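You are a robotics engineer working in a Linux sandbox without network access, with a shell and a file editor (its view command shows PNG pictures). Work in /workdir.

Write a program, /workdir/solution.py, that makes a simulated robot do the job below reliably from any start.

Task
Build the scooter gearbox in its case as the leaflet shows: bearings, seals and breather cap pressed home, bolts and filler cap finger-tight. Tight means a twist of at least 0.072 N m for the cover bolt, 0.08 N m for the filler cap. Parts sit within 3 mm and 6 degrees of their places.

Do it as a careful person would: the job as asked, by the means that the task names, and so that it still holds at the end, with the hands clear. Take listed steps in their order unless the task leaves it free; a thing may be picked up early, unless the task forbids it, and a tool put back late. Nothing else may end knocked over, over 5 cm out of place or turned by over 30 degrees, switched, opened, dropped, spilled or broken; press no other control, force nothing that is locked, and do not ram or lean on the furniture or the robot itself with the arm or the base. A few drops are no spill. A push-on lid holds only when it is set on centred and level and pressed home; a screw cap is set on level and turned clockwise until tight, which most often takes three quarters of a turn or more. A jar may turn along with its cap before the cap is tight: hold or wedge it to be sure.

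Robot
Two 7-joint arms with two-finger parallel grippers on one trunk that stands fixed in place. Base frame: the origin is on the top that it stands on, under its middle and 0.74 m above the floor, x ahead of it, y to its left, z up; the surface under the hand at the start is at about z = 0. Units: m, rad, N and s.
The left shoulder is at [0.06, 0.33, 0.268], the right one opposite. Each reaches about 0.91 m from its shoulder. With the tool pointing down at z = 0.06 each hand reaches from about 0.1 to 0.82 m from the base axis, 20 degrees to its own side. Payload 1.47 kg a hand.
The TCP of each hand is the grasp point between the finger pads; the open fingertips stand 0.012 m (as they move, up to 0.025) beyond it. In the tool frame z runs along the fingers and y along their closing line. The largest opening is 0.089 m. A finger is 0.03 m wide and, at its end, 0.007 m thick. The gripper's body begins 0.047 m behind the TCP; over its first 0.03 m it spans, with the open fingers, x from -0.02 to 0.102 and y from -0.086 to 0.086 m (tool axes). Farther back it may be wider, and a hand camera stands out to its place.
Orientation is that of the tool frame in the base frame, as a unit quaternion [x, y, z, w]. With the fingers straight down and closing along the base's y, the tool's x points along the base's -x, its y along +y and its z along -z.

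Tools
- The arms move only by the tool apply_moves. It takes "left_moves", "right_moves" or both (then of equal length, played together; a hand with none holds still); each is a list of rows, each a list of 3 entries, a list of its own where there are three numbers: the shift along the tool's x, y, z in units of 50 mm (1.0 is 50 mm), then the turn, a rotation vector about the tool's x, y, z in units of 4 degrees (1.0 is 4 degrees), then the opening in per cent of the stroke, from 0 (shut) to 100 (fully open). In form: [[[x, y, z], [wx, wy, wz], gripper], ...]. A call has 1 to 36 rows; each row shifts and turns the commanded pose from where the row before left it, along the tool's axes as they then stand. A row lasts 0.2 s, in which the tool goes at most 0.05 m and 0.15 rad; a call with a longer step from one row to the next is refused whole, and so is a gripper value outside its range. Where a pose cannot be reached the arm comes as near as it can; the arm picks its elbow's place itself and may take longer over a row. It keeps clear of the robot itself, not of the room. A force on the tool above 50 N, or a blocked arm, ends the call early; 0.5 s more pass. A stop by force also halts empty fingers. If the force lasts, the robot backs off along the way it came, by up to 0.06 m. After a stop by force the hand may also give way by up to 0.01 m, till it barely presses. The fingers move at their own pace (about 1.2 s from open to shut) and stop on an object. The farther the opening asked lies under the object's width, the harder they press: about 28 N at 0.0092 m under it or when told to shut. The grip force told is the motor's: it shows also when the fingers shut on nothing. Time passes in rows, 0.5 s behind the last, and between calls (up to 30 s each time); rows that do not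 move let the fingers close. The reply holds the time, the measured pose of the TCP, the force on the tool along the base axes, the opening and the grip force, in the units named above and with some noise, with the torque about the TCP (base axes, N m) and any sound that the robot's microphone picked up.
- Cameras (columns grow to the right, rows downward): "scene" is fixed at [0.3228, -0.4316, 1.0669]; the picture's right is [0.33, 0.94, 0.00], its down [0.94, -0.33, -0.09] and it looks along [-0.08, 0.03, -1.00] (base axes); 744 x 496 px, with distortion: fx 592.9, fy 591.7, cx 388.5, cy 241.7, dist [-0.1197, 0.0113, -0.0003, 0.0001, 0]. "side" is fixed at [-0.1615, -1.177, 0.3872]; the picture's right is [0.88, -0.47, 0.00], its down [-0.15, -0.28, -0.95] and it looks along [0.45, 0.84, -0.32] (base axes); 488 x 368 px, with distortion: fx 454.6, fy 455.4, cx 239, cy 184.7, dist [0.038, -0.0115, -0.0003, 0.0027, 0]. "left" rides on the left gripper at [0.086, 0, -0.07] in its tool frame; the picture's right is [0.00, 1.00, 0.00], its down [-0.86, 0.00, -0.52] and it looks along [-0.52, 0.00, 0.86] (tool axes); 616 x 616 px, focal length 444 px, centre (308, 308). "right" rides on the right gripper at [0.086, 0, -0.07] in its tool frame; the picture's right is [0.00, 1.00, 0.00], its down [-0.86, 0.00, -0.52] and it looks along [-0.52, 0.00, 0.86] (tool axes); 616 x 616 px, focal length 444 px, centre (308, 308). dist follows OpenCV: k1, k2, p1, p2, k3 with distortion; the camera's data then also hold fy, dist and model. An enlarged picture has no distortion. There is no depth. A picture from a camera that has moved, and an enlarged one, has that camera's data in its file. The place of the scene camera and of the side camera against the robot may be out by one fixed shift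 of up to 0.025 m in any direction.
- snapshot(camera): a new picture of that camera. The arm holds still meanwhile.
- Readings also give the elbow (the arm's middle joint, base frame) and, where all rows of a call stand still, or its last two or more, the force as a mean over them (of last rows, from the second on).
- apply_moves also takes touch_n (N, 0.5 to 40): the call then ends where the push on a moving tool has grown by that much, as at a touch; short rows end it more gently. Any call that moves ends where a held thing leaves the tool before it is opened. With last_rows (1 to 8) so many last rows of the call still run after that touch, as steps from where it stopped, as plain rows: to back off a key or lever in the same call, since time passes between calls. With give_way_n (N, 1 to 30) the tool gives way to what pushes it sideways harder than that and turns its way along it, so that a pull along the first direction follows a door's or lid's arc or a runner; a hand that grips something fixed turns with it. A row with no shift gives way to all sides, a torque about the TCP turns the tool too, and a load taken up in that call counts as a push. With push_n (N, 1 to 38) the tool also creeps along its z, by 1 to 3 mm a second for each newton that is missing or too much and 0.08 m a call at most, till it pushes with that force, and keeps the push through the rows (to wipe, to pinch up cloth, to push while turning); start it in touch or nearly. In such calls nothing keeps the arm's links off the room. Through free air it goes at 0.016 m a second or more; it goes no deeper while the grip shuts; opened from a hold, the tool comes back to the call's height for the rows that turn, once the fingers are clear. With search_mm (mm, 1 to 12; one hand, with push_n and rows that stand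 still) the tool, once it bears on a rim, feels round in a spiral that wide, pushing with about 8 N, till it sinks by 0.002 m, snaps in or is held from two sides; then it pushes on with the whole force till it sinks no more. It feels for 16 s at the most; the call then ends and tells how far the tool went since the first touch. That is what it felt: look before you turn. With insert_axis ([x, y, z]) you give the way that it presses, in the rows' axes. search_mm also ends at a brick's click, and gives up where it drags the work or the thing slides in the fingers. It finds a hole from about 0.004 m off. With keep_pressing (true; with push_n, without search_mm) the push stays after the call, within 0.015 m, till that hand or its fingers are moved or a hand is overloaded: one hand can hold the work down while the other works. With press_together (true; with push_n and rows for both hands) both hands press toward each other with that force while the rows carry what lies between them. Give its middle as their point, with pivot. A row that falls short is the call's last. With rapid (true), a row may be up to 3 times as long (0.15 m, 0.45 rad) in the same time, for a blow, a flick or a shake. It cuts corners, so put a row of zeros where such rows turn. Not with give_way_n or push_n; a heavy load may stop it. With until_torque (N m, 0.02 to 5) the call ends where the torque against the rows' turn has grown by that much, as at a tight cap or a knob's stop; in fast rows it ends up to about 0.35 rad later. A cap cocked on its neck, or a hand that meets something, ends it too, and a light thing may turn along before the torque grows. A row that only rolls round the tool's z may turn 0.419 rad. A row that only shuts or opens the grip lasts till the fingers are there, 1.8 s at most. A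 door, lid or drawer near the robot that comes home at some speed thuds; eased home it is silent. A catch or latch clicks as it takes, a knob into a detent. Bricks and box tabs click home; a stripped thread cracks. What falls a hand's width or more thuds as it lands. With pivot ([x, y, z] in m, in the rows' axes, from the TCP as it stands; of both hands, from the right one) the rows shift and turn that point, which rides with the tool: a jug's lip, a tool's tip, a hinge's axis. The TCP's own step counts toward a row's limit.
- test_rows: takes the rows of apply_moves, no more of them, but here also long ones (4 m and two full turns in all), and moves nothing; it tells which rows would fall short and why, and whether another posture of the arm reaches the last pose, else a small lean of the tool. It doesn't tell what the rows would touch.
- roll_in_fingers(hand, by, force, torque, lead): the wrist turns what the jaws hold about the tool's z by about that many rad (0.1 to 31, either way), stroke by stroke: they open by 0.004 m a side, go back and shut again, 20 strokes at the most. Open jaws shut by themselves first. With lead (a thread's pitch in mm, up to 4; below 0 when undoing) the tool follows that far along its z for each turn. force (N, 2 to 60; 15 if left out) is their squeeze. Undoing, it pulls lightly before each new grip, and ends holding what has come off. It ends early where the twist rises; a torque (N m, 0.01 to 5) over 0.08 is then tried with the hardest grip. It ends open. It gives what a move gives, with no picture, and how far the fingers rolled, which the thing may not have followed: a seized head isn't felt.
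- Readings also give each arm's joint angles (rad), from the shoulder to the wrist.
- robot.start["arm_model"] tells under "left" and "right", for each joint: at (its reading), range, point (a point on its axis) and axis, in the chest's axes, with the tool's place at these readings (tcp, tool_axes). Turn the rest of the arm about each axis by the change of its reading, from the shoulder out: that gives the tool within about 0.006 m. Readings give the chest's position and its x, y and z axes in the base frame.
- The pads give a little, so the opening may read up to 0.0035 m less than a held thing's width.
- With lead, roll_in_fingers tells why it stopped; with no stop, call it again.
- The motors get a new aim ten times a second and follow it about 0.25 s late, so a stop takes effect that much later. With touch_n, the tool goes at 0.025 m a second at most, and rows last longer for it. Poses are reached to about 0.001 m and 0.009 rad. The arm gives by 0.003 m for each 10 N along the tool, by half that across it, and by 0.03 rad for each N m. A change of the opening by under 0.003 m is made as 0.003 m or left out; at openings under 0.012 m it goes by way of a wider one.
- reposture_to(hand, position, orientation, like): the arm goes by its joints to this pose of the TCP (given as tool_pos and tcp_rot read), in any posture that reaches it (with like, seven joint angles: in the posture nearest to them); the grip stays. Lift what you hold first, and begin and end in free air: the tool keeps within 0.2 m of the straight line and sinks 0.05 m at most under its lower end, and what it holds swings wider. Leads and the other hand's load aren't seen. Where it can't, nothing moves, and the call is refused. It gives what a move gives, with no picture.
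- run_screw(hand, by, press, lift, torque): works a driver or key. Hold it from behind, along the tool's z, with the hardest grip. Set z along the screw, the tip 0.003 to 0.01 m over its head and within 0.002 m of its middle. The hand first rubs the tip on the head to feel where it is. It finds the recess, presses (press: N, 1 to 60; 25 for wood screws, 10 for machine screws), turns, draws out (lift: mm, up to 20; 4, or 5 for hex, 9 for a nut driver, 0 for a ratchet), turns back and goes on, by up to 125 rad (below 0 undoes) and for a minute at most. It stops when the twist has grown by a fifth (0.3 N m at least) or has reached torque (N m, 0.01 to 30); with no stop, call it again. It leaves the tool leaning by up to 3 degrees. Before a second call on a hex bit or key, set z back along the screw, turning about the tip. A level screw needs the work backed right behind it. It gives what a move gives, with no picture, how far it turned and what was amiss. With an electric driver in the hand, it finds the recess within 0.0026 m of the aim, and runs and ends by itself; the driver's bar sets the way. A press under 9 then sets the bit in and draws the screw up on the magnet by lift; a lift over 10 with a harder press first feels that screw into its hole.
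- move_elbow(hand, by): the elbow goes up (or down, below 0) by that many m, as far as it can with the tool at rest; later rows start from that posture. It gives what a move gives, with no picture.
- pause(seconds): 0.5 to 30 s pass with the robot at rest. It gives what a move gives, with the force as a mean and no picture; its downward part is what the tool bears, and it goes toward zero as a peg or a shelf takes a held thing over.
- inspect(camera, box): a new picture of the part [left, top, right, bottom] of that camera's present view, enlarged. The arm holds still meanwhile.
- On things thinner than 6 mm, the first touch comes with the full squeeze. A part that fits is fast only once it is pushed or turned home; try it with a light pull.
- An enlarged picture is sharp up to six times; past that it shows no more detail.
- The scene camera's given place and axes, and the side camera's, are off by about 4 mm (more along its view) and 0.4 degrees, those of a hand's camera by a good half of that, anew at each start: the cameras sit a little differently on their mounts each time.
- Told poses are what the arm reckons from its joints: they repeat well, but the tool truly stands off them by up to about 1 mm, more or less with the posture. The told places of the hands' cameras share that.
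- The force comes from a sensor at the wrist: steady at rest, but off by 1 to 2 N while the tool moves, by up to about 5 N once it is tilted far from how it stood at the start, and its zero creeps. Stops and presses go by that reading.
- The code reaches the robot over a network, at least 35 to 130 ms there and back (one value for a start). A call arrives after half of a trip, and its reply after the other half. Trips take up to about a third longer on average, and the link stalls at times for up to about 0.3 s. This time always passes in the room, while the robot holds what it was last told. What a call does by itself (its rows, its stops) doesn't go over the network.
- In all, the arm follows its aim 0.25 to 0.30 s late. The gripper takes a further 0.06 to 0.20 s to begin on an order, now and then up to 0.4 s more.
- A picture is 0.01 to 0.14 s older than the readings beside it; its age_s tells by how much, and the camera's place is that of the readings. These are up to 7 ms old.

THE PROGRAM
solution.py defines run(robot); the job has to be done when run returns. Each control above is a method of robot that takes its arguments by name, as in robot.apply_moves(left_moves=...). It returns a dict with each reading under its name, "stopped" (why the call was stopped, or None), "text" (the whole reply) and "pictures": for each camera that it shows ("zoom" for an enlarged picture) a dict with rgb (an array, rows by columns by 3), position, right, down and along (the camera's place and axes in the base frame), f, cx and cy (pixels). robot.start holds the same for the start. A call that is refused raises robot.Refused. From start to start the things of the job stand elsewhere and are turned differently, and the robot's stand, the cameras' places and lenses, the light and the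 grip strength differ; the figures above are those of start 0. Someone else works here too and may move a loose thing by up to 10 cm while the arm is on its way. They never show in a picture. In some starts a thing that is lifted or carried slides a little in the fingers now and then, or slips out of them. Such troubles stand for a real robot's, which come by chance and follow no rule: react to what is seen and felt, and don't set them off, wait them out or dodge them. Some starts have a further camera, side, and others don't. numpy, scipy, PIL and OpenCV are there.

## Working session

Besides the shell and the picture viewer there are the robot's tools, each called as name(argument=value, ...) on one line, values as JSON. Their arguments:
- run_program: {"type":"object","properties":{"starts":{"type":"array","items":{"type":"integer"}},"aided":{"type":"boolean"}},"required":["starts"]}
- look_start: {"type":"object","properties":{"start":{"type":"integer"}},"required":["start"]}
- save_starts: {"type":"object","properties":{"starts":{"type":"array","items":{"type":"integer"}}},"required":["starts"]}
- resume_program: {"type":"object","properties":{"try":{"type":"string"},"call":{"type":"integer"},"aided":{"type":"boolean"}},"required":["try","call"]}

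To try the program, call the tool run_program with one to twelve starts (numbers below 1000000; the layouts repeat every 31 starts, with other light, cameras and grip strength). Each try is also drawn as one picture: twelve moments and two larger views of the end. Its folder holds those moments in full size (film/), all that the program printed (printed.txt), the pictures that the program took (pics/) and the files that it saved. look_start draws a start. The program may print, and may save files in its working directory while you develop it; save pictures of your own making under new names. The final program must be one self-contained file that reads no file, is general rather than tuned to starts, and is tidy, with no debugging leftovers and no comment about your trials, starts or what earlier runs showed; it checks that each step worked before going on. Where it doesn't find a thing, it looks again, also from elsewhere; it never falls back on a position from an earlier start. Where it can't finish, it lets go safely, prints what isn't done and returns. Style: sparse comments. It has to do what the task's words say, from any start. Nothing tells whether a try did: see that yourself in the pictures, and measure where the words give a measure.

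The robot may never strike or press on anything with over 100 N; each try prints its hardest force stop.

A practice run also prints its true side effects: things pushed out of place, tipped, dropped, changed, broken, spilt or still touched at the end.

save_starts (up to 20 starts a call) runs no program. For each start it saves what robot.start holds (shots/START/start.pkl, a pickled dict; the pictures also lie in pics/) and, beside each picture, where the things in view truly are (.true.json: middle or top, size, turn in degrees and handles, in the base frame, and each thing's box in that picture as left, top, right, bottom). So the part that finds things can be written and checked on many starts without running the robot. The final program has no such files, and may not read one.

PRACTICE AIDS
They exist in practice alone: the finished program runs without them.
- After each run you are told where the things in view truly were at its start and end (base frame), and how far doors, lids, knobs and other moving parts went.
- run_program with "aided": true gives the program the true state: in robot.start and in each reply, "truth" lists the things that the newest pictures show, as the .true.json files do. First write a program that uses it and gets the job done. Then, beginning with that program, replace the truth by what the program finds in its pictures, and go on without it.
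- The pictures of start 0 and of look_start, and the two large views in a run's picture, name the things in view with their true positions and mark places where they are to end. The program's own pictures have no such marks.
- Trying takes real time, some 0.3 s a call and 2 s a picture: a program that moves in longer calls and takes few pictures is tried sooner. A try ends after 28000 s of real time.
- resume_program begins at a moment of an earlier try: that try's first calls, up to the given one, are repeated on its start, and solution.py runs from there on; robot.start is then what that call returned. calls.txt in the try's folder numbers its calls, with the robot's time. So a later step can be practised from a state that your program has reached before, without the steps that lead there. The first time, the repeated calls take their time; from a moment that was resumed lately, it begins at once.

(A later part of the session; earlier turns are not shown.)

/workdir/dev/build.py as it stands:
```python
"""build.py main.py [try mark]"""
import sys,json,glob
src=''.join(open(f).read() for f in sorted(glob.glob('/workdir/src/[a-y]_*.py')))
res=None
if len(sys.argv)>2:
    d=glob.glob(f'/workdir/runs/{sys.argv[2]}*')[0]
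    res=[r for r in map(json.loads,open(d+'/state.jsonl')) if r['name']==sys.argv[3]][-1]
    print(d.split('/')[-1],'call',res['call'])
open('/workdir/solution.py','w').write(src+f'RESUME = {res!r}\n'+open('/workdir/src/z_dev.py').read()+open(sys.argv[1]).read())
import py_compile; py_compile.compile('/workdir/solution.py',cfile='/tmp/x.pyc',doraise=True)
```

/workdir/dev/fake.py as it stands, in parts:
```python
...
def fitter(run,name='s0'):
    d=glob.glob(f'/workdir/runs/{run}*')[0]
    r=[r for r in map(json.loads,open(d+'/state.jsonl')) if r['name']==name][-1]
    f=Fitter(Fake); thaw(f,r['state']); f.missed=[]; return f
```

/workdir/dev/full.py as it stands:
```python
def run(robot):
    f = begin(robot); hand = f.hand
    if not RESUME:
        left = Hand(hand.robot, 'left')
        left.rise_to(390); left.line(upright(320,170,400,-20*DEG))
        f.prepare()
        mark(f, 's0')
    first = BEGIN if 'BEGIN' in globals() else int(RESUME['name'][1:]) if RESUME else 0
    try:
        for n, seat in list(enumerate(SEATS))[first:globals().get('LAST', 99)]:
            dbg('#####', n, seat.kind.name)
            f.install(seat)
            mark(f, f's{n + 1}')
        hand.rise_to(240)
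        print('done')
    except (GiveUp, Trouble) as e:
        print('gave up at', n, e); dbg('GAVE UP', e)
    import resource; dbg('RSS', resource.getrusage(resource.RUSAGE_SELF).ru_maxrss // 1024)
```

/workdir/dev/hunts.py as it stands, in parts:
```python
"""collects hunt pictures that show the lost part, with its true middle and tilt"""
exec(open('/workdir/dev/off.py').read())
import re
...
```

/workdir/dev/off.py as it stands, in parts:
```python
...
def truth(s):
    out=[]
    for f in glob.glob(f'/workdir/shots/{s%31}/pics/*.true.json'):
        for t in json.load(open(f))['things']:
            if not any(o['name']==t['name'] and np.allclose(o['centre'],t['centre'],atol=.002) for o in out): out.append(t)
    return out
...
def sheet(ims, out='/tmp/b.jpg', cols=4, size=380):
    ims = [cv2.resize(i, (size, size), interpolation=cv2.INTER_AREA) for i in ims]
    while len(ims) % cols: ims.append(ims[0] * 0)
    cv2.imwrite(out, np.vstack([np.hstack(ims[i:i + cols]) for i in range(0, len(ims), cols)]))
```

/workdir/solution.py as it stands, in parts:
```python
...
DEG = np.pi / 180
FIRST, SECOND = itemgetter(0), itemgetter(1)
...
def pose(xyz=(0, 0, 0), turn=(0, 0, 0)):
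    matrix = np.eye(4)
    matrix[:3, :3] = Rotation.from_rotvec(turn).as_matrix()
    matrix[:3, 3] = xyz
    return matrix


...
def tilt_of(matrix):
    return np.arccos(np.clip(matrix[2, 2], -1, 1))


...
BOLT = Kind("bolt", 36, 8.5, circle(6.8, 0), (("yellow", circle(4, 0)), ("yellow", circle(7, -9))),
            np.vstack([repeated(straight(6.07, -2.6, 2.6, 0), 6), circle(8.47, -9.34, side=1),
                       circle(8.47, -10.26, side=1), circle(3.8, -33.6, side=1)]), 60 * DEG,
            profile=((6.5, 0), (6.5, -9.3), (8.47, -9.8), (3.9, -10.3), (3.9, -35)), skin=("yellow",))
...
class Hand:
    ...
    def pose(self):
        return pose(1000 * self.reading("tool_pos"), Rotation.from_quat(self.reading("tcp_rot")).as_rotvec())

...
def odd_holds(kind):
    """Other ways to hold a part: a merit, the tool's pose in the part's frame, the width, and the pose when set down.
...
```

View /tmp/b.jpg

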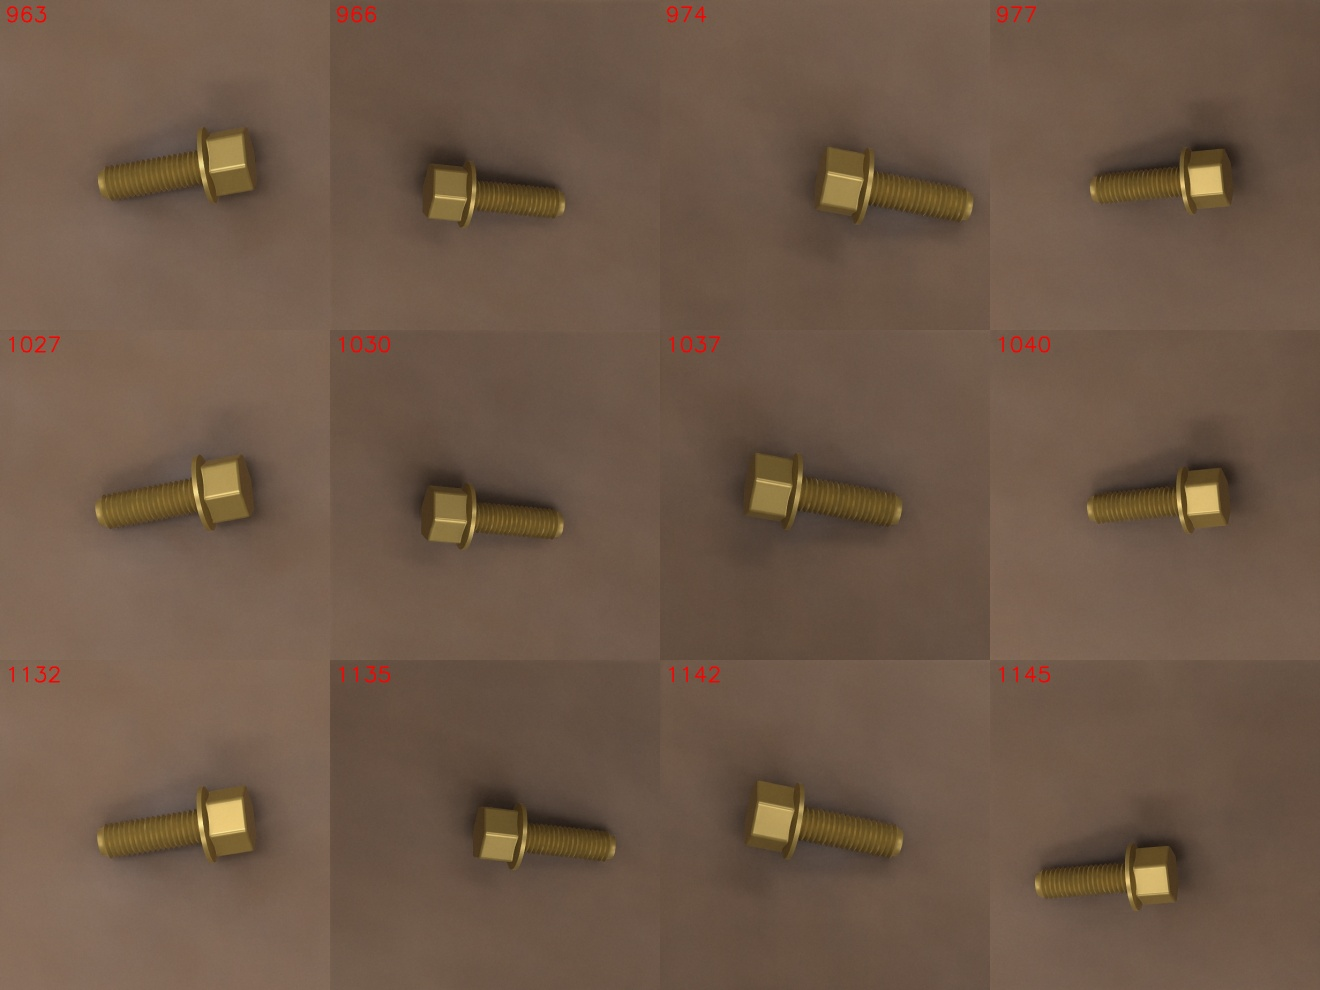

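```bash
cd /workdir && cat dev/fake.py; cat src/c_vision.py
```

```text
import os,sys,glob,json,time
os.makedirs('/tmp/fk',exist_ok=True); os.chdir('/tmp/fk')
exec(compile(open('/workdir/solution.py').read(),'solution','exec'))
class Fake:
    Refused=KeyError
    start=dict(START0,right_tool_pos=[.3,-.4,.2],right_tcp_rot=[0,1,0,0],right_opening=.03)
def fitter(run,name='s0'):
    d=glob.glob(f'/workdir/runs/{run}*')[0]
    r=[r for r in map(json.loads,open(d+'/state.jsonl')) if r['name']==name][-1]
    f=Fitter(Fake); thaw(f,r['state']); f.missed=[]; return f
# Vision

LENS = np.array([86.0, 0.0, -70.0])
LENS_AXES = np.array([[0, -0.8546, -0.5193], [1, 0, 0], [0, -0.5193, 0.8546]])
FOCAL, PIXELS = 444.0, 616
TABLE_COLOUR = np.array([1.27, 1.0, 0.805])


def sample(image, uv):
    uv = uv.astype(np.float32)
    return cv2.remap(image, uv[..., 0], uv[..., 1], cv2.INTER_LINEAR, borderMode=cv2.BORDER_REPLICATE)


def gradients(image, blur):
    """Slopes of each colour channel as parts of the local brightness."""
    image = image.astype(np.float32)
    light = 8 * (cv2.GaussianBlur(image.mean(2), (0, 0), 3)[..., None] + 25)
    cv2.GaussianBlur(image, (0, 0), blur, dst=image)
    return cv2.Sobel(image, cv2.CV_32F, 1, 0) / light, cv2.Sobel(image, cv2.CV_32F, 0, 1) / light


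def edge_directions(image, blur):
    """The doubled angle of the edge at each pixel, as a vector that is shorter where the edge is faint."""
    gx, gy = gradients(image, blur)
    xx, yy, xy = (np.einsum("ijk,ijk->ij", a, b) for a, b in ((gx, gx), (gy, gy), (gx, gy)))
    return np.dstack([xx - yy, 2 * xy]) / (np.hypot(xx - yy, 2 * xy)[..., None] + (0.0175 / blur) ** 2)


def doubled(normals):
    x, y = normals.T
    return np.c_[x * x - y * y, 2 * x * y]


def likeness(colours, light, tint):
    """How well each colour suits a tint, from 0 to 1."""
    a, b, spread_a, spread_b, darkest, brightest = TINTS[tint]
    off = (np.log(colours[..., :2] / colours[..., 1:]) - (a, b)) / (spread_a, spread_b)
    lit = colours.mean(-1) / light
    return (lit > darkest) * (lit < brightest) / (1 + (off ** 2).sum(-1) ** 3)


class View:
    """A picture of the hand camera. All views share the mount, which corrects its told place, and its colour gains."""

    def __init__(self, picture, tool, mount, gains):
        self.rgb = np.ascontiguousarray(picture["rgb"])
        axes = np.stack([picture[k] for k in ("right", "down", "along")], 1)
        self.told = pose(1000 * np.asarray(picture["position"]), turn_of(axes))
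        self.f = picture["f"]
        self.centre = np.array([picture["cx"], picture["cy"]]) - 0.5
        self.tool, self.mount, self.gains = tool, mount, gains
        self.smooth = cv2.GaussianBlur(self.rgb, (0, 0), 0.7)

    @cached_property
    def slopes(self):
        return gradients(self.rgb, 1.0)

    @property
    def camera(self):
        return self.told @ self.mount

    def project(self, points):
        local = carry(inverse(self.camera), points)
        return self.centre + self.f * local[..., :2] / np.maximum(local[..., 2:], 1.0)

    def shows(self, uv, margin=3):
        return (uv > margin).all(-1) & (uv < np.array(self.rgb.shape[1::-1]) - 1 - margin).all(-1)

    def grain(self, point):
        """Size of a pixel at a point."""
        return carry(inverse(self.camera), point)[2] / self.f

    def foot(self, height):
        """Where the middle of the picture meets a level plane."""
        camera = self.camera
        ray = camera[:3, :3] @ np.r_[(np.array(self.rgb.shape[1::-1]) / 2 - self.centre) / self.f, 1]
        return camera[:3, 3] + ray * (height - camera[2, 3]) / ray[2]

    def sighted(self, edges, place):
        """The edge points that can show in this picture: places, tangents and pixels."""
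        if callable(edges):
            edges = edges(carry(inverse(place), self.camera[:3, 3]))
        points = carry(place, edges[:, :3])
        outward = edges[:, 3:5] @ place[:3, :2].T
        uv = self.project(points)
        sight = self.camera[:3, 3] - points
        facing = (outward * sight).sum(1) / np.linalg.norm(sight, axis=1)
        seen = self.shows(uv) & ((edges[:, 5] == 0) | (facing * edges[:, 5] > 0.08))
        tangents = np.c_[-edges[:, 4], edges[:, 3], ~edges[:, 3:5].any(1)] @ place[:3, :3].T
        return points[seen], tangents[seen], uv[seen]

    def across(self, points, tangents):
        """The normals of edges in the picture."""
        along = self.project(points + 0.1 * tangents) - self.project(points)
        return along[:, ::-1] * (1, -1) / np.linalg.norm(along, axis=1, keepdims=True)

    def colours(self, probe, place):
        uv = self.sighted(probe, place)[2]
        return self.gains * (sample(self.smooth, uv[None])[0] + 2.0) if len(uv) else np.zeros((0, 3))

    def tinted(self, kind, place):
        """How well the colours at a place suit a kind of part, from 0 to 1."""
        around = self.colours(circle(kind.radius + 5, -kind.height / 2), place)
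        light = np.median(around.mean(1)) if len(around) else self.smooth.mean()
        shares = []
        for tint, probe in kind.probes:
            colours = self.colours(probe, place)
            if len(colours) < 4:
                return 0.0
            shares.append(likeness(colours, light, tint).mean())
        return float(np.prod(np.clip(np.array(shares) / 0.7, 0, 1)))

    def match(self, edges, place, reach):
        """For each edge point in sight: its place, its normal in the picture, how far off the nearest edge is."""
        points, tangents, uv = self.sighted(edges, place)
        if not len(points):
            return points, uv, np.zeros(0), np.zeros(0)
        normal = self.across(points, tangents)
        window = max(1.5, reach / self.grain(points.mean(0)))
        steps = np.arange(-np.ceil(window + 1), np.ceil(window + 1) + 0.1, 0.5)
        probes = uv[:, None] + steps[:, None] * normal[:, None]
        gx, gy = (sample(slope, probes) for slope in self.slopes)
        nx, ny = normal.T[:, :, None, None]
        across = np.linalg.norm(gx * nx + gy * ny, axis=2)
        askew = np.linalg.norm(gy * nx - gx * ny, axis=2)
        before, here, after = across[:, :-2], across[:, 1:-1], across[:, 2:]
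        peak = (here > before) & (here >= after) & (here > 0.012) & (here > 2 * askew[:, 1:-1])
        merit = peak * np.sqrt(here) * np.exp(-(steps[1:-1] / window) ** 2)
        pick = np.arange(len(points)), merit.argmax(1)
        a, b, c = before[pick], here[pick], after[pick]
        offset = steps[1:-1][pick[1]] + 0.25 * (a - c) / np.minimum(a - 2 * b + c, -1e-9)
        found = merit[pick] > 0
        return points, normal, np.where(found, offset, 0), found * b / (b + 0.02)


class Plan:
    """A view redrawn on the xy plane of a frame, with the directions of its edges."""

    def __init__(self, view, frame, half, step):
        self.view, self.frame, self.step = view, frame, step
        self.middle = int(half / step)
        corner = inverse(view.camera) @ self.frame_at((0, 0))
        lens = np.array([(view.f, 0, view.centre[0]), (0, view.f, view.centre[1]), (0, 0, 1)])
        warp = partial(cv2.warpPerspective, M=lens @ corner[:3, (0, 1, 3)] * (step, step, 1),
                       dsize=(2 * self.middle + 1,) * 2, flags=cv2.WARP_INVERSE_MAP | cv2.INTER_LINEAR)
        self.valid = warp(np.pad(np.ones(np.subtract(view.rgb.shape[:2], 8), np.uint8), 4))
        coarse = step / view.grain(frame[:3, 3])
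        source = cv2.GaussianBlur(view.rgb, (0, 0), coarse / 2) if coarse > 1.3 else view.rgb
        self.rgb = warp(source, borderMode=cv2.BORDER_REPLICATE)
        self.directions = edge_directions(self.rgb, 0.7) * self.valid[..., None]

    def response(self, edges):
        """How well the edges fit, from 0 to 1, with their origin at each cell."""
        cells = edges[:, :2] / self.step
        half = int(abs(cells).max()) + 2
        kernel = np.zeros((2 * half + 1, 2 * half + 1, 2), np.float32)
        column, row = (np.round(cells).astype(int) + half).T
        np.add.at(kernel, (row, column), doubled(edges[:, 3:5]) / len(edges))
        return sum(cv2.filter2D(field, -1, weights, borderType=cv2.BORDER_CONSTANT)
                   for field, weights in zip(cv2.split(self.directions), cv2.split(kernel)))

    def agreement(self, edges):
        """How well edges given in the plan's frame fit, from 0 to 1."""
        column, row = np.clip(np.round(edges[:, :2] / self.step).astype(int) + self.middle, 0, 2 * self.middle).T
        fits = self.directions[row, column] * doubled(edges[:, 3:5])
        return float(fits.sum() / max(self.valid[row, column].sum(), 0.6 * len(edges)))

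    def peaks(self, score, least, spacing, count):
        tops = (score > least) & (score == cv2.dilate(score, np.ones((2 * int(spacing / self.step) + 1,) * 2)))
        cells = np.argwhere(tops)[np.argsort(-score[tops])[:count]]
        return [(float(score[tuple(cell)]), tuple(cell)) for cell in cells]

    def frame_at(self, cell):
        return self.frame @ level((cell[1] - self.middle) * self.step, (cell[0] - self.middle) * self.step, 0)


def white_balance(views):
    """Colour gains that give the table, which fills most of the views, its usual tint."""
    colours = np.vstack([view.smooth[::8, ::8].reshape(-1, 3) for view in views]) + 2.0
    return TABLE_COLOUR / np.median(colours / colours[:, 1:2], 0)


def best_turn(view, edges, place, period):
    """Turns a pose about its axis to where the edges fit best; gives how well they do, and the pose."""
    count = int(period * np.linalg.norm(edges[:, :2], axis=1).max()) + 3
    places = [place @ level(0, 0, 0, period * i / count) for i in range(count)]
    return max(((float(np.mean([0, *view.match(edges, turned, 0.7)[3]])), turned) for turned in places),
               key=FIRST)


def search_round(view, kind, centre, half):
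    """Likely poses of a round part whose top lies on the xy plane of the frame centre."""
    step = max(0.7 * view.grain(centre[:3, 3]), half / 350, kind.detail)
    heights = np.unique(kind.rims[:, 2])
    plans = [Plan(view, centre @ level(0, 0, z), half + kind.radius, step) for z in heights]
    scores = np.mean([plan.response(kind.rims[kind.rims[:, 2] == z]) for plan, z in zip(plans, heights)], 0)
    return [(score, plans[-1].frame_at(cell)) for score, cell in plans[-1].peaks(scores, 0.3, min(half / 10, 4), 80)]


def search_flange(view, kind, centre, half):
    """Likely poses of the case, gasket or cover, from pairs of holes."""
    plan = Plan(view, centre, half + kind.radius, 0.7)
    lugs = np.max([plan.response(circle(radius, 0)) for radius in (4.2, 6.1)], 0) + plan.response(circle(LUG, 0))
    found = [complex(column - plan.middle, row - plan.middle) * plan.step
             for _, (row, column) in plan.peaks(lugs, 0.7, 8, 20)]
    holes = [complex(*hole) for hole in BOLT_HOLES + DOWEL_HOLES]
    guesses = []
    for (p, q), (a, b) in product(combinations(found, 2), permutations(holes, 2)):
        if abs(abs(q - p) / abs(b - a) - 1) < 0.04:
            yaw = np.angle((q - p) / (b - a))
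            origin = (p + q - (a + b) * np.exp(1j * yaw)) / 2
            guesses.append(centre @ level(origin.real, origin.imag, 0, yaw))
    guesses.sort(key=lambda guess: -plan.agreement(moved(kind.rims, inverse(centre) @ guess)))
    fitted = [fit([view], kind.edges, guess, (3, 3, 4, 0.01, 0.01, 0.03), (3, 1.5)) for guess in guesses[:2]]
    return [(share, place) for place, share in fitted]


def search_level(view, kind, centre, half):
    return (search_flange if kind.flanged else search_round)(view, kind, centre, half)


def search(view, kind, centre=None, half=190):
    """The poses at which a part shows in a view, by shape and tint, with scores from 0 to 1, the best first."""
    centre = level(*view.foot(kind.top)) if centre is None else centre
    guesses = search_level(view, kind, centre, half)
    if 30 * DEG < kind.period < np.pi:
        guesses = [best_turn(view, kind.edges, place, kind.period) for _, place in guesses
                   if view.tinted(kind, place) > 0.4]
    scored = [(score * view.tinted(kind, place), place) for score, place in guesses]
    return sorted((entry for entry in scored if entry[0] > 0.3), key=FIRST, reverse=True)


class SkinPlan(Plan):
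    """A plan that also tells where the tints of a part's skin show."""

    def __init__(self, view, kind, frame, half):
        step = max(min(kind.size / 24, 1.1), 0.8 * view.grain(frame[:3, 3]), half / 70)
        super().__init__(view, frame, half + 1.3 * kind.size, step)
        colours = view.gains * (cv2.GaussianBlur(self.rgb, (0, 0), 0.6) + 2.0)
        light = 1.15 * ndimage.uniform_filter(colours.mean(2), int(3 * kind.size / self.step))
        self.skin = np.max([likeness(colours, light, tint) for tint in kind.skin], 0).astype(np.float32) * self.valid
        self.kind = kind

    def cast(self, points):
        """Where points show on the plan."""
        eye = carry(inverse(self.frame), self.view.camera[:3, 3])
        rays = carry(inverse(self.frame), points) - eye
        return eye - rays * eye[2] / rays[..., 2:]

    def outline(self, place):
        """The part's edges as they show on the plan, one for each cell."""
        points, tangents, _ = self.view.sighted(self.kind.edges, place)
        here, there = self.cast([points, points + 0.1 * tangents])
        along = (there - here)[:, :2] / np.linalg.norm(there - here, axis=1, keepdims=True)
        once = np.unique(np.round(here[:, :2] / self.step) @ (1, 1j), return_index=True)[1]
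        return np.c_[here, along[:, 1], -along[:, 0]][once]

    def standing_out(self, place):
        """For the part at each cell: how fully it would have its tints, and how much more so than its surroundings."""
        loops = [self.cast(carry(place, circle(*corner)[:, :3]))[:, :2] / self.step for corner in self.kind.profile]
        half = int(abs(np.vstack(loops)).max()) + 5
        free = np.ones((2 * half + 1,) * 2, np.uint8)
        for pair in zip(loops, loops[1:]):
            cv2.fillConvexPoly(free, cv2.convexHull(np.round(np.vstack(pair)).astype(np.int32) + half), 0)
        gap = cv2.distanceTransform(free, cv2.DIST_L2, 3)
        inside, outside = (cv2.filter2D(self.skin, -1, area / area.sum()) for area in (gap == 0, abs(gap - 2.5) < 1.2))
        return np.clip(inside / 0.6, 0, 1), np.clip(inside - outside, 0, 1)

    def faced(self, place):
        """How well the tints of the part's face suit, unless the face is seen edge-on."""
        sight = self.view.camera[:3, 3] - place[:3, 3]
        shows = self.kind.probes and place[:3, 2] @ sight > 0.3 * np.linalg.norm(sight)
        return self.view.tinted(self.kind, place) if shows else 1 - 0.3 * bool(self.kind.probes)


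def search_fallen(view, kind, centre, half):
    """Likely poses, with scores, of a part of any attitude whose middle lies about on the xy plane of a frame."""
    if not kind.profile:
        return search_flange(view, kind, centre, half)
    plan, found = SkinPlan(view, kind, centre, half), []
    spins = (0,) if callable(kind.edges) else np.arange(0, kind.period, 7.5 * DEG)
    for tilt in np.arange(0, kind.topple + 1, 15) * DEG:
        count = int(min(48, 4 * kind.height + 8) * np.sin(tilt) / len(spins) ** 0.5) + 1
        for bearing, spin in product(np.linspace(0, 2 * np.pi, count, endpoint=False), spins):
            attitude = level(0, 0, 0, bearing) @ pose(turn=(0, tilt, 0)) @ level(0, 0, kind.height / 2, spin)
            edges = plan.outline(centre @ attitude)
            if len(edges) > 20:
                filled, contrast = plan.standing_out(centre @ attitude)
                scores = (plan.response(edges) + 0.5 * contrast - 0.25) * filled * len(edges) ** 0.5
                found += [(score, plan.frame_at(cell) @ attitude)
                          for score, cell in plan.peaks(scores, 1, kind.size / 2, 3)]
    return [(score * plan.faced(place), place) for score, place in found]


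def leading(scored, count, alike):
    """The best of some scored poses, without those that are like a better one."""
    places = []
    for score, place in sorted(scored, key=FIRST, reverse=True):
        if score > 0 and len(places) < count and not any(alike(place, other) for other in places):
            places.append(place)
    return places


def settle(views, kind, guesses):
    """Fits poses of any attitude to the views; gives them with how well they suit the worst view, the best first."""
    def suits(view, place):
        if len(views) > 1:
            place = fit([view], kind.edges, place, (0.5, 0.5, 0.5, 0.003, 0.003, 0.003), (1, 0.35))[0]
        share = np.mean([0, *view.match(kind.edges, place, 0.3)[3]])
        if not kind.profile or not share:
            return share * view.tinted(kind, place) ** 0.5
        plan = SkinPlan(view, kind, level(*kind.middle(place)), 0)
        filled, contrast = (values[plan.middle, plan.middle] for values in plan.standing_out(place))
        return (share + 0.3 * contrast) * (filled * plan.faced(place)) ** 0.5

    reaches = np.geomspace(max(2.5, kind.size / 18), 0.7 if len(views) > 1 else 0.35, 4)
    places = [fit(views, kind.edges, guess, (6, 6, 6, 0.15, 0.15, 0.03), reaches)[0] for guess in guesses]
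    return sorted(((min(suits(view, place) for view in views), place) for place in places), key=FIRST, reverse=True)


def along_sight(first, second, kind, place):
    """Moves a pose along the first view's line of sight to where it suits the second view best."""
    sight = kind.middle(place) - first.camera[:3, 3]
    return max((pose(sight * share) @ place for share in np.linspace(-0.07, 0.07, 21)),
               key=lambda slid: np.mean([0, *second.match(kind.edges, slid, 0.8)[3]]))


def measure(view, kind, centre, half, spread):
    """The pose of a part that is expected near centre, by shape alone, and the share of its edges that show."""
    guesses = [place for _, place in search_level(view, kind, centre, half)[:4]]
    if 0 < kind.period < np.pi:
        guesses = [best_turn(view, kind.edges, place, kind.period)[1] for place in guesses]
    return max((fit([view], kind.edges, guess, spread) for guess in guesses + [centre]), key=SECOND)


def search_about(view, kind, place, pivot, spread):
    """Likely poses of a part that has shifted along and turned about the axes of a pivot by up to about spread."""
    points, tangents, _ = view.sighted(kind.edges, place)
    few = slice(None, None, len(points) // 250 + 1)
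    expected = doubled(view.across(points[few], tangents[few]))
    arms = carry(inverse(pivot), points[few])
    random = np.random.default_rng(0)
    best = np.zeros((12, 6))
    for scale, blur in ((1, 1), (0.4, 0.8), (0.2, 0.55), (0.08, 0.35)):
        field = edge_directions(view.rgb, max(0.8, blur * max(0.35, kind.radius / 70) / view.grain(place[:3, 3])))
        changes = best[:, None] + scale * np.asarray(spread) * random.normal(size=(len(best), 400, 6))
        changes[:, 0] = best
        scores = []
        for family in changes:
            shifted = arms @ Rotation.from_rotvec(family[:, 3:]).as_matrix().mT + family[:, None, :3]
            uv = view.project(carry(pivot, shifted))
            fits = (sample(field, uv) * expected).sum(2) * view.shows(uv)
            scores.append(fits.mean(1) - 0.003 * ((family / spread) ** 2).sum(1))
        best = changes[np.arange(len(best)), np.argmax(scores, 1)]
    order = np.argsort(-np.max(scores, 1))
    return [pivot @ pose(change[:3], change[3:]) @ inverse(pivot) @ place for change in best[order[:5]]]


def fit(views, edges, start, spread, reaches=(1.0, 0.5, 0.25), mount_spread=None):
    """Moves a thing's edges onto those in the views; gives its pose and the share of edges that were found.

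    spread tells how far the pose may be from start: along, then about, the thing's own axes.
    With mount_spread the camera's mount is fitted as well; its turns are about the tool's axes.
    """
    spreads = np.r_[spread, mount_spread if mount_spread is not None else []]
    mount = views[0].mount
    first_mount = mount.copy()
    change = np.zeros(len(spreads))
    place = start
    for reach in np.repeat(reaches, 3):
        rows, targets, hits = [np.diag(1 / spreads)], [-change / spreads], []
        for view in views:
            points, normal, offset, weight = view.match(edges, place, reach)
            camera = view.camera
            local = carry(inverse(camera), points)
            grain = local[:, 2] / view.f
            pull = np.c_[normal, -(normal * local[:, :2]).sum(1) / local[:, 2]]
            world = pull @ camera[:3, :3].T
            slope = np.c_[world @ start[:3, :3], np.cross(points - place[:3, 3], world) @ start[:3, :3]]
            if mount_spread is not None:
                slope = np.c_[slope, -pull, -np.cross(local, pull) @ LENS_AXES.T]
            miss = offset * grain
            noise = np.maximum(0.06, 0.5 * grain)
            trust = np.sqrt(weight / (1 + (miss / np.maximum(0.5 * reach, 0.6 * grain)) ** 2) ** 2) / noise
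            rows.append(slope * trust[:, None])
            targets.append(miss * trust)
            hits.append((weight > 0) & (abs(miss) < np.maximum(0.15, 0.9 * grain)))
        change += np.linalg.lstsq(np.vstack(rows), np.concatenate(targets), rcond=None)[0]
        place = start @ pose(change[:3], change[3:6])
        if mount_spread is not None:
            mount[:] = first_mount @ pose(change[6:9], change[9:] @ LENS_AXES)
    hits = np.concatenate(hits)
    return place, float(hits.sum() / max(len(hits), 20))
```

```bash
cd /workdir && cat src/b_parts.py; sed -n 1,96p src/a_head.py
```

```text
# Shapes. An edge point is x, y, z, its outward normal, and the side from which it shows (0: any, 1: near, -1: far).

def circle(radius, z, x=0.0, y=0.0, side=0):
    angles = np.linspace(0, 2 * np.pi, int(np.clip(5 * radius, 24, 80)), endpoint=False)
    c, s = np.cos(angles), np.sin(angles)
    return np.c_[x + radius * c, y + radius * s, z + 0 * c, c, s, side + 0 * c]


def rings(z, *radii):
    return np.vstack([circle(radius, z) for radius in radii])


def moved(edges, by):
    return np.c_[carry(by, edges[:, :3]), edges[:, 3:5] @ by[:2, :2].T, edges[:, 5]]


def repeated(edges, count):
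    return np.vstack([moved(edges, level(0, 0, 0, 2 * np.pi * i / count)) for i in range(count)])


def straight(x, y_from, y_to, z):
    return np.linspace((x, y_from, z, 1, 0, 0), (x, y_to, z, 1, 0, 0), 8)


def girth(profile, z):
    """The radius of a turned body at a height."""
    radii, heights = np.transpose(profile)
    return np.interp(-z, -heights, radii, 0, 0)


def silhouette(profile, eye):
    """The edges of a turned body that show from a point in its own frame; those along its axis have no normal."""
    edges = [circle(*corner) for corner in profile]
    for (radius, top), (_, foot) in zip(profile, profile[1:]):
        if top - foot > 3 and np.hypot(*eye[:2]) > 2 * radius:
            for side in (1, -1):
                angle = np.arctan2(eye[1], eye[0]) + side * np.arccos(radius / np.hypot(*eye[:2]))
                ends = [(radius * np.cos(angle), radius * np.sin(angle), z, 0, 0, 0) for z in (top - 0.5, foot + 0.5)]
                edges.append(np.linspace(*ends, int(1.5 * (top - foot))))
    edges = np.vstack(edges)
    steps = np.geomspace(1, 4 * max(profile)[0], 16)[:, None] * eye / np.linalg.norm(eye)
    x, y, z = (edges[:, None, :3] + steps).T
    return edges[(np.hypot(x, y) >= girth(profile, z) - 0.2).all(0)]


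# The case, its gasket and its cover share one plan, with x towards the output shaft.
INPUT, COUNTER, OUTPUT = (-57.8, 0.0), (-7.6, 0.0), (46.6, 0.0)
BOLT_HOLES = ((-87.55, -35.33), (87.55, 45.47), (87.55, -45.47), (-87.55, 35.33))
DOWEL_HOLES = ((-17.87, 58.3), (44.5, -61.25))
NIPPLE, FILLER_HOLE = (6.35, 34.13), (8.4, -34.14)
CAVITY = ((INPUT, 33.05), (COUNTER, 46.1), (OUTPUT, 48.05))
WALL, LUG = 6.15, 11.13


def beyond_cavity(points):
    angles = np.linspace(0, 2 * np.pi, 180, endpoint=False)
    normals = np.c_[np.cos(angles), np.sin(angles)]
    support = np.max([normals @ centre + radius for centre, radius in CAVITY], 0)
    return (np.asarray(points)[..., :2] @ normals.T - support).max(-1)


def contour(grown, z):
    """The cavity's outline, grown outwards."""
    corners = np.vstack([circle(radius + grown, 0, *centre)[:, :2] for centre, radius in CAVITY])
    corners = cv2.convexHull(corners.astype(np.float32))[:, 0].astype(float)
    loop = np.vstack([corners, corners[:1]])
    lengths = np.r_[0, np.cumsum(np.linalg.norm(np.diff(loop, axis=0), axis=1))]
    x, y = (np.interp(np.arange(0, lengths[-1], 2.5), lengths, loop[:, i]) for i in (0, 1))
    normal = np.c_[np.roll(y, -1) - np.roll(y, 1), np.roll(x, 1) - np.roll(x, -1)]
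    return np.c_[x, y, z + 0 * x, normal / np.linalg.norm(normal, axis=1, keepdims=True), 0 * x]


def flange(z, bolt_radius, dowel_radius, hollow):
    outer = contour(WALL, z)
    edges = [contour(0, z)] if hollow else []
    for centre in BOLT_HOLES + DOWEL_HOLES:
        lug = circle(LUG, z, *centre)
        outer = outer[np.linalg.norm(outer[:, :2] - centre, axis=1) > LUG + 1]
        edges += [lug[beyond_cavity(lug) > WALL + 1],
                  circle(bolt_radius if centre in BOLT_HOLES else dowel_radius, z, *centre)]
    return np.vstack(edges + [outer])


# Tints as log(red / green) and log(green / blue) with their spreads, then brightness against the surroundings.
TINTS = {
    "table": (0.24, 0.26, 0.10, 0.20, 0.0, 9.0),
    "wood": (0.23, 0.35, 0.13, 0.20, 0.0, 9.0),
    "grey": (0.04, 0.02, 0.12, 0.18, 0.0, 9.0),
    "steel": (0.07, 0.05, 0.15, 0.2, 0.0, 9.0),
    "bright": (0.04, 0.03, 0.13, 0.20, 0.9, 9.0),
    "dark": (0.03, 0.0, 0.12, 0.18, 0.0, 0.95),
    "hole": (0.17, 0.14, 0.18, 0.24, 0.0, 1.0),
    "blue": (-0.32, -0.42, 0.25, 0.25, 0.0, 9.0),
    "red": (0.78, 0.10, 0.22, 0.15, 0.0, 9.0),
    "brown": (0.47, 0.17, 0.12, 0.13, 0.0, 9.0),
    "orange": (0.57, 0.64, 0.20, 0.36, 0.0, 9.0),
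    "yellow": (0.18, 0.64, 0.16, 0.20, 0.0, 9.0),
    "green": (-0.34, 0.27, 0.20, 0.20, 0.0, 9.0),
}


@dataclass(frozen=True, eq=False)
class Kind:
    """A kind of part; its frame lies in the middle of its top face.

    It is searched for by its rims and by the tints at its probes, and measured by its edges, which repeat
    with the period. It lies raised above the table if it comes on a stand. The search ignores finer detail.
    When it has fallen it is known by its profile (radius, z) and its skin's tints, tilted by up to topple degrees.
    """
    name: str
    height: float
    radius: float
    rims: np.ndarray
    probes: tuple
    edges: np.ndarray
    period: float = 0.0
    raised: float = 0.0
    detail: float = 0.2
    profile: tuple = ()
    skin: tuple = ()
    topple: float = 180.0

    @cached_property
    def fallen(self):
        if not self.profile:
            return self
        edges = np.vstack([self.edges, self.rims]) if self.radius > 30 else partial(silhouette, self.profile)
        return replace(self, probes=self.probes[:1] * (len(self.skin) > 1), edges=edges)

    @property
    def flanged(self):
        """Whether it has the plan of the case, and so fits only one way."""
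        return self.period > np.pi

    @property
    def top(self):
        return self.height + self.raised

    @property
    def size(self):
        return float(np.hypot(self.radius, self.height / 2))

    def middle(self, place):
        return carry(place, (0, 0, -self.height / 2))


def ring_part(name, height, radius, radii, skin, *probes):
    probes = tuple((tint, circle(at, 0)) for tint, at in probes)
    upper = [(at, 0) for at in radii] + [(radius, radii[-1] - radius)]
    lower = [(at, -height - z) for at, z in upper[::-1]]
    return Kind(name, height, radius, rings(0, *radii), (*probes, ("table", circle(radius + 5, -height / 2))),
                rings(0, *radii), profile=(*upper, *lower), skin=skin, topple=90)


def shaft(name, height, radius, steps, *profile):
    probes = (("bright", circle(3.0, 0)), ("grey", circle(radius - 2, 24 - height, side=1)),
              ("wood", circle(17, 10 - height, side=1)))
    edges = np.vstack([circle(*profile[0])] + [circle(*profile[step], side=1) for step in steps])
    return Kind(name, height, radius, circle(*profile[0]), probes, edges, raised=6, profile=profile, skin=("steel",))


def gear(name, height, radius, hub, recess, hole, raised, *profile):
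    probes = (("grey", circle(hub[-1] - 2.5, 0)), ("grey", circle(recess[0] + 2, recess[1])))
    edges = np.vstack([rings(0, *hub), repeated(circle(*hole), 6)])
    return Kind(name, height, radius, np.vstack([rings(0, *hub), circle(*recess)]), probes, edges, 60 * DEG, raised,
                profile=(*((at, 0) for at in hub), *profile), skin=("steel",), topple=45)


def flange_part(name, height, holes, hollow, tint, raised=0.0, more=np.zeros((0, 6))):
    edges = flange(0, *holes, hollow)
    return Kind(name, height, 105, edges, ((tint, contour(3, 0)),), np.vstack([edges, more]), 360 * DEG, raised)


LARGE_BEARING = ring_part("large bearing", 12, 20, (9.16, 11.16, 17.34, 19.06), ("steel", "dark"),
                          ("dark", 14.2), ("bright", 10.2))
MEDIUM_BEARING = ring_part("medium bearing", 11, 17.5, (8.16, 10.16, 14.86, 16.58), ("steel", "blue"), ("blue", 12.5))
SMALL_BEARING = ring_part("small bearing", 10, 16, (6.7, 8.66, 13.38, 15.04), ("steel", "red"), ("red", 11))
DOWEL = ring_part("dowel", 18, 6, (3.94, 5.14), ("steel",), ("bright", 4.6), ("hole", 1.5))
OUTPUT_SEAL = ring_part("output seal", 9, 16, (8.6, 15.24), ("dark",), ("dark", 10.2), ("dark", 13.5))
INPUT_SEAL = ring_part("input seal", 9, 13, (7.76, 12.12), ("brown",), ("brown", 10))
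BREATHER = replace(ring_part("breather cap", 15, 7.5, (5.5,), ("dark",), ("dark", 1.5), ("dark", 4.6)),
                   rims=np.vstack([circle(5.5, 0), circle(7.5, -2)]),
                   edges=np.vstack([circle(5.5, 0), circle(7.5, -2), circle(7.5, -15, side=1)]),
                   profile=((5.5, 0), (7.5, -2), (7.5, -15), (4.3, -15)), topple=180)
FLUTE = np.array([(12.52, 0, 0, 1, 0, 0), (11.13, 1.96, 0, 0.985, 0.174, 0),
                  (11.85, 1.13, 0, 0.62, 0.78, 0), (11.85, -1.13, 0, 0.62, -0.78, 0)])
FILLER = replace(ring_part("filler cap", 21, 12.5, (11.9,), ("orange",), ("orange", 3), ("orange", 9)),
                 edges=repeated(FLUTE, 18), period=20 * DEG, detail=0.9, topple=180,
                 profile=((12.3, 0), (12.3, -13.5), (5.7, -13.5), (5.7, -20.5)))
OUTPUT_SHAFT = shaft("output shaft", 92, 12, (4, 5, 6), (6.22, 0), (8.3, -2), (8.3, -48), (9.73, -50), (9.73, -68.85),
                     (11.97, -68.85), (11.97, -83.7), (7.3, -83.7), (7.3, -91.5))
INPUT_SHAFT = shaft("input shaft", 82, 10.5, (2,), (5.54, 0), (7.35, -1.8), (7.35, -57), (10.5, -57), (10.5, -73.6),
                    (4.8, -73.6), (4.8, -81.5))
COUNTERSHAFT = gear("countershaft", 52, 39, (5.52,), (31.9, -31), (4.95, -33.45, 21.97), 6, (7.35, -1.8), (7.35, -13),
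                    (14, -13), (14, -31), (31.9, -31), (38, -31), (38, -43.5), (6.3, -43.5), (6.3, -52))
FINAL_GEAR = gear("final gear", 22, 43, (9.87, 15.02), (34.85, -10), (5.93, -12.55, 24.95), 0, (15.02, -10),
                  (34.85, -10), (42, -10), (42, -22))
WASHER = Kind("thrust washer", 2, 13, rings(0, 7.7, 13), (("yellow", circle(10.3, 0)), ("hole", circle(3, 0))),
              rings(0, 7.7, 13), raised=14, profile=((7.7, 0), (13, 0), (13, -2)), skin=("yellow",), topple=60)
RAILS = repeated(np.vstack([straight(x, side * 13, side * 19, -2) for x in (7, 11.2) for side in (1, -1)]), 2)
BOLT = Kind("bolt", 36, 8.5, circle(6.8, 0), (("yellow", circle(4, 0)), ("yellow", circle(7, -9))),
            np.vstack([repeated(straight(6.07, -2.6, 2.6, 0), 6), circle(8.47, -9.34, side=1),
                       circle(8.47, -10.26, side=1), circle(3.8, -33.6, side=1)]), 60 * DEG,
            profile=((6.5, 0), (6.5, -9.3), (8.47, -9.8), (3.9, -10.3), (3.9, -35)), skin=("yellow",))
CASE = flange_part("case", 63.7, (4.0, 5.97), True, "grey")
GASKET = flange_part("gasket", 1.2, (4.57, 6.37), True, "green", 12)
COVER = flange_part("cover", 6, (4.4, 6.2), False, "grey", more=np.vstack(
    [circle(radius, 12, *centre) for centre, radii in ((INPUT, (13.17, 18.1)), (OUTPUT, (16.19, 21.12)))
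     for radius in radii] + [circle(6.08, 3, *FILLER_HOLE)]))


"""Builds the scooter gearbox with the right hand, in the order of the leaflet.

Lengths are in mm and angles in rad. Poses are 4 x 4 matrices in the robot's base frame.
"""
from contextlib import suppress
from dataclasses import dataclass, replace
from functools import cache, cached_property, partial
from itertools import combinations, permutations, product
from operator import itemgetter

import cv2
import numpy as np
from scipy import ndimage
from scipy.optimize import least_squares
from scipy.spatial.distance import cdist
from scipy.spatial.transform import Rotation

DEG = np.pi / 180
FIRST, SECOND = itemgetter(0), itemgetter(1)


class Trouble(Exception):
    """A step did not work this time."""


class OutOfReach(Trouble):
    """The arm fell short of a pose."""


class GiveUp(Exception):
    """The job cannot go on."""


# Poses

def pose(xyz=(0, 0, 0), turn=(0, 0, 0)):
    matrix = np.eye(4)
    matrix[:3, :3] = Rotation.from_rotvec(turn).as_matrix()
    matrix[:3, 3] = xyz
    return matrix


def level(x, y, z, yaw=0.0):
    return pose((x, y, z), (0, 0, yaw))


def upright(x, y, z, yaw, pitch=0.0):
    """Tool pose with the fingers down; the camera looks towards the bearing yaw."""
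    return level(x, y, z, yaw) @ pose(turn=(0, np.pi - pitch, 0))


def carry(matrix, points):
    return np.asarray(points, float) @ matrix[:3, :3].T + matrix[:3, 3]


def inverse(matrix):
    return np.linalg.inv(matrix)


def turn_of(matrix):
    return Rotation.from_matrix(matrix[:3, :3]).as_rotvec()


def yaw_of(matrix):
    return np.arctan2(-matrix[0, 1], matrix[1, 1])


def tilt_of(matrix):
    return np.arccos(np.clip(matrix[2, 2], -1, 1))


def tipped(matrix, pivot, by):
    """A pose turned about a point so that its tilt grows by an angle."""
    way = np.arctan2(matrix[1, 2], matrix[0, 2])
    return pose(pivot, (-by * np.sin(way), by * np.cos(way), 0)) @ pose(-pivot) @ matrix


def levelled(matrix):
    """The nearest pose whose z axis points straight up or down."""
    return tipped(matrix, matrix[:3, 3], -wrap(tilt_of(matrix), np.pi))


def apart(a, b, lever):
    """How far two poses differ, with their turn measured at the end of a lever."""
    change = inverse(a) @ b
    return float(np.linalg.norm([*change[:3, 3], *(lever * turn_of(change))]))


def wrap(angle, period=2 * np.pi):
    return (angle + period / 2) % period - period / 2


def distance(a, b):
    return float(np.hypot(a[0] - b[0], a[1] - b[1]))
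```

```bash
cd /workdir && for d in runs/*; do s=${d##*start}; if [ $((s%31)) = 7 ] || [ $((s%31)) = 10 ]; then echo $d $((s%31)) $(ls $d | grep -c state.jsonl); fi; done; python - <<'E'
exec(open('dev/off.py').read())
for t in truth(7):
    if t['centre'][1]<0.05: print(t['name'],np.round(1000*np.array(t['centre'])))
E
sed -n 745,800p runs/061_start813/calls.txt | tr '\n' ';'
```

```text
runs/031_start320 10 0
runs/032_start413 10 1
runs/034_start503 7 1
runs/034_start506 10 1
runs/052_start720 7 1
runs/061_start813 7 0
runs/061_start816 10 0
input shaft [ 386. -353.   47.]
countershaft [ 405. -435.   32.]
output shaft [ 425. -518.   52.]
final gear [ 237. -642.   11.]
thrust washer [ 355. -595.   15.]
hollow dowel [ 238. -725.    9.]
hollow dowel [ 321. -728.    9.]
case gasket [ 339. -105.   13.]
gearbox cover [ 122. -148.    9.]
small ball bearing [ 129. -544.    5.]
medium ball bearing [  67. -597.    6.]
large ball bearing [  60. -656.    6.]
cover bolt [ 412. -606.   18.]
cover bolt [ 414. -642.   18.]
cover bolt [ 416. -678.   18.]
cover bolt [ 418. -714.   18.]
745 1355.0 s inspect;746 1366.0 s inspect;747 1368.4 s inspect;748 1370.7 s inspect;749 1377.3 s reposture_to;750 1378.3 s apply_moves;751 1378.4 s inspect;752 1380.2 s reposture_to;753 1381.2 s apply_moves;754 1381.2 s inspect;755 1387.8 s inspect;756 1394.2 s reposture_to;757 1395.2 s apply_moves;758 1395.2 s inspect;759 1412.1 s reposture_to;760 1413.7 s apply_moves;761 1415.6 s apply_moves;762 1417.8 s apply_moves;763 1419.4 s apply_moves;764 1420.2 s apply_moves;765 1421.6 s apply_moves;766 1423.6 s apply_moves;767 1425.0 s apply_moves;768 1426.8 s reposture_to;769 1428.6 s apply_moves;770 1430.8 s apply_moves;771 1430.8 s inspect;772 1440.8 s inspect;773 1443.2 s inspect;774 1445.5 s inspect;775 1452.0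 s reposture_to;776 1453.0 s apply_moves;777 1453.1 s inspect;778 1454.9 s reposture_to;779 1455.9 s apply_moves;780 1455.9 s inspect;781 1462.5 s inspect;782 1468.9 s reposture_to;783 1469.9 s apply_moves;784 1469.9 s inspect;785 1472.6 s reposture_to;786 1473.6 s apply_moves;787 1473.6 s inspect;788 1476.9 s reposture_to;789 1477.9 s apply_moves;790 1478.0 s inspect;791 1488.0 s inspect;792 1490.4 s inspect;793 1496.7 s reposture_to;794 1497.6 s apply_moves;795 1497.7 s inspect;796 1500.3 s reposture_to;797 1501.3 s apply_moves;798 1501.3 s inspect;799 1504.6 s reposture_to;800 1505.5 s apply_moves;
```

```bash
cd /workdir && cp solution.py /tmp/solution_061.py && cp -r src src_061 && python dev/build.py dev/full.py && cat > /tmp/t1.py <<'E'
exec(open('/workdir/dev/fake.py').read())
f=fitter('052_start720','s15')
b=f.bench
print([(k.name,p[:3,3].round()) for k,p in b.loose])
for l in odd_holds(BOLT): pass
import collections
c=collections.Counter(round(tilt_of(r)/DEG) for m,t,w,r in odd_holds(BOLT)); print(c)
for m,t,w,r in sorted(odd_holds(BOLT),key=FIRST,reverse=True):
    if tilt_of(r)<0.5: print(round(m,2),round(180-tilt_of(t)/DEG),(t@pose((0,0,24.8)))[:3,3].round(1),round(w,1), t[2,0].round(2))
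E
python /tmp/t1.py | head -70
python - <<'E'
exec(open('/workdir/dev/off.py').read())
ims=[]
for n in (790,794,803,804,809,813,817,830,831,840,841,844,847,850,851,855):
    im=cv2.imread(f'/workdir/runs/061_start813/pics/{n}_zoom.png'); cv2.putText(im,str(n),(10,40),0,1.3,(0,0,255),2); ims.append(im)
sheet(ims,size=330)
E
```

```text
[('output seal', array([ 356., -772.,    9.])), ('input seal', array([ 354., -691.,    9.])), ('filler cap', array([ 142., -715.,   21.])), ('bolt', array([ 417., -715.,   36.])), ('breather cap', array([ 234., -768.,   15.]))]
Counter({90: 1339, 0: 244})
6.93 0 [  0.   0. -11.] 13.3 -0.0
6.8 0 [  0.   0. -12.] 13.3 -0.0
6.8 0 [  0.   0. -15.] 13.3 -0.0
6.71 10 [  1.    0.  -11.9] 14.3 -0.17
6.71 10 [  1.6   0.  -14.9] 14.3 -0.17
6.71 10 [ -1.    0.  -11.9] 14.3 0.17
6.71 10 [ -1.6   0.  -14.9] 14.3 0.17
6.67 0 [  0.   0. -14.] 13.3 -0.0
6.67 0 [  0.   0. -16.] 13.3 -0.0
6.57 20 [ -3.1   0.  -10.5] 14.4 0.34
6.57 20 [  3.1   0.  -10.5] 14.4 -0.34
6.42 0 [  0.   0. -10.] 13.3 -0.0
6.33 10 [ 0.7  0.  -9.9] 14.3 -0.17
6.33 10 [-0.7  0.  -9.9] 14.3 0.17
6.11 30 [-4.5  0.  -9.8] 14.3 0.5
6.11 30 [ 4.5  0.  -9.8] 14.3 -0.5
6.03 0 [  9.   0. -11.] 13.1 -0.0
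6.03 0 [ -9.   0. -11.] 13.1 -0.0
5.92 0 [  0.    0.  -12.5] 14.6 -0.0
5.9 0 [  9.   0. -12.] 13.1 -0.0
5.9 0 [  9.   0. -15.] 13.1 -0.0
5.9 0 [ -9.   0. -12.] 13.1 -0.0
5.9 0 [ -9.   0. -15.] 13.1 -0.0
5.78 0 [  0.    0.  -16.5] 14.6 -0.0
5.77 0 [  9.   0. -14.] 13.1 -0.0
5.77 0 [  9.   0. -16.] 13.1 -0.0
5.77 0 [ -9.   0. -14.] 13.1 -0.0
5.77 0 [ -9.   0. -16.] 13.1 -0.0
5.73 0 [ 12.   0. -11.] 13.3 -0.0
5.73 0 [-12.   0. -11.] 13.3 -0.0
5.6 0 [ 12.   0. -12.] 13.3 -0.0
5.6 0 [ 12.   0. -15.] 13.3 -0.0
5.6 0 [-12.   0. -12.] 13.3 -0.0
5.6 0 [-12.   0. -15.] 13.3 -0.0
5.59 10 [ 1.   0.  -7.9] 14.3 -0.17
5.59 10 [-1.   0.  -7.9] 14.3 0.17
5.56 0 [ 0.  0. -8.] 13.0 -0.0
5.52 0 [  9.   0. -10.] 13.1 -0.0
5.52 0 [ -9.   0. -10.] 13.1 -0.0
5.51 10 [12.9  0.  -9.8] 14.3 -0.17
5.51 10 [ 13.4   0.  -12.8] 14.3 -0.17
5.51 10 [-10.8   0.  -14. ] 14.3 -0.17
5.51 10 [ 10.8   0.  -14. ] 14.3 0.17
5.51 10 [-12.9   0.   -9.8] 14.3 0.17
5.51 10 [-13.4   0.  -12.8] 14.3 0.17
5.47 0 [ 12.   0. -14.] 13.3 -0.0
5.47 0 [ 12.   0. -16.] 13.3 -0.0
5.47 0 [-12.   0. -14.] 13.3 -0.0
5.47 0 [-12.   0. -16.] 13.3 -0.0
5.44 20 [-2.1  0.  -7.6] 14.4 0.34
5.44 20 [ 2.1  0.  -7.6] 14.4 -0.34
5.24 30 [-3.   0.  -7.2] 13.0 0.5
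5.24 30 [ 3.   0.  -7.2] 13.0 -0.5
5.22 0 [ 12.   0. -10.] 13.3 -0.0
5.22 0 [-12.   0. -10.] 13.3 -0.0
5.17 0 [  0.   0. -11.] 13.3 -0.0
5.13 10 [12.5  0.  -7.9] 14.3 -0.17
5.13 10 [-11.1   0.  -12. ] 14.3 -0.17
5.13 10 [ 11.1   0.  -12. ] 14.3 0.17
5.13 10 [-12.5   0.   -7.9] 14.3 0.17
5.08 30 [-10.8   0.   -6.7] 14.9 0.5
5.08 30 [-12.3   0.   -9.3] 14.9 0.5
5.08 30 [10.8  0.  -6.7] 14.9 -0.5
5.08 30 [12.3  0.  -9.3] 14.9 -0.5
5.03 0 [  0.   0. -15.] 13.3 -0.0
5.02 0 [  9.    0.  -12.5] 14.4 -0.0
5.02 0 [ -9.    0.  -12.5] 14.4 -0.0
4.95 30 [-9.8  0.  -5. ] 14.9 0.5Exception ignored on flushing sys.stdout:
BrokenPipeError: [Errno 32] Broken pipe
```

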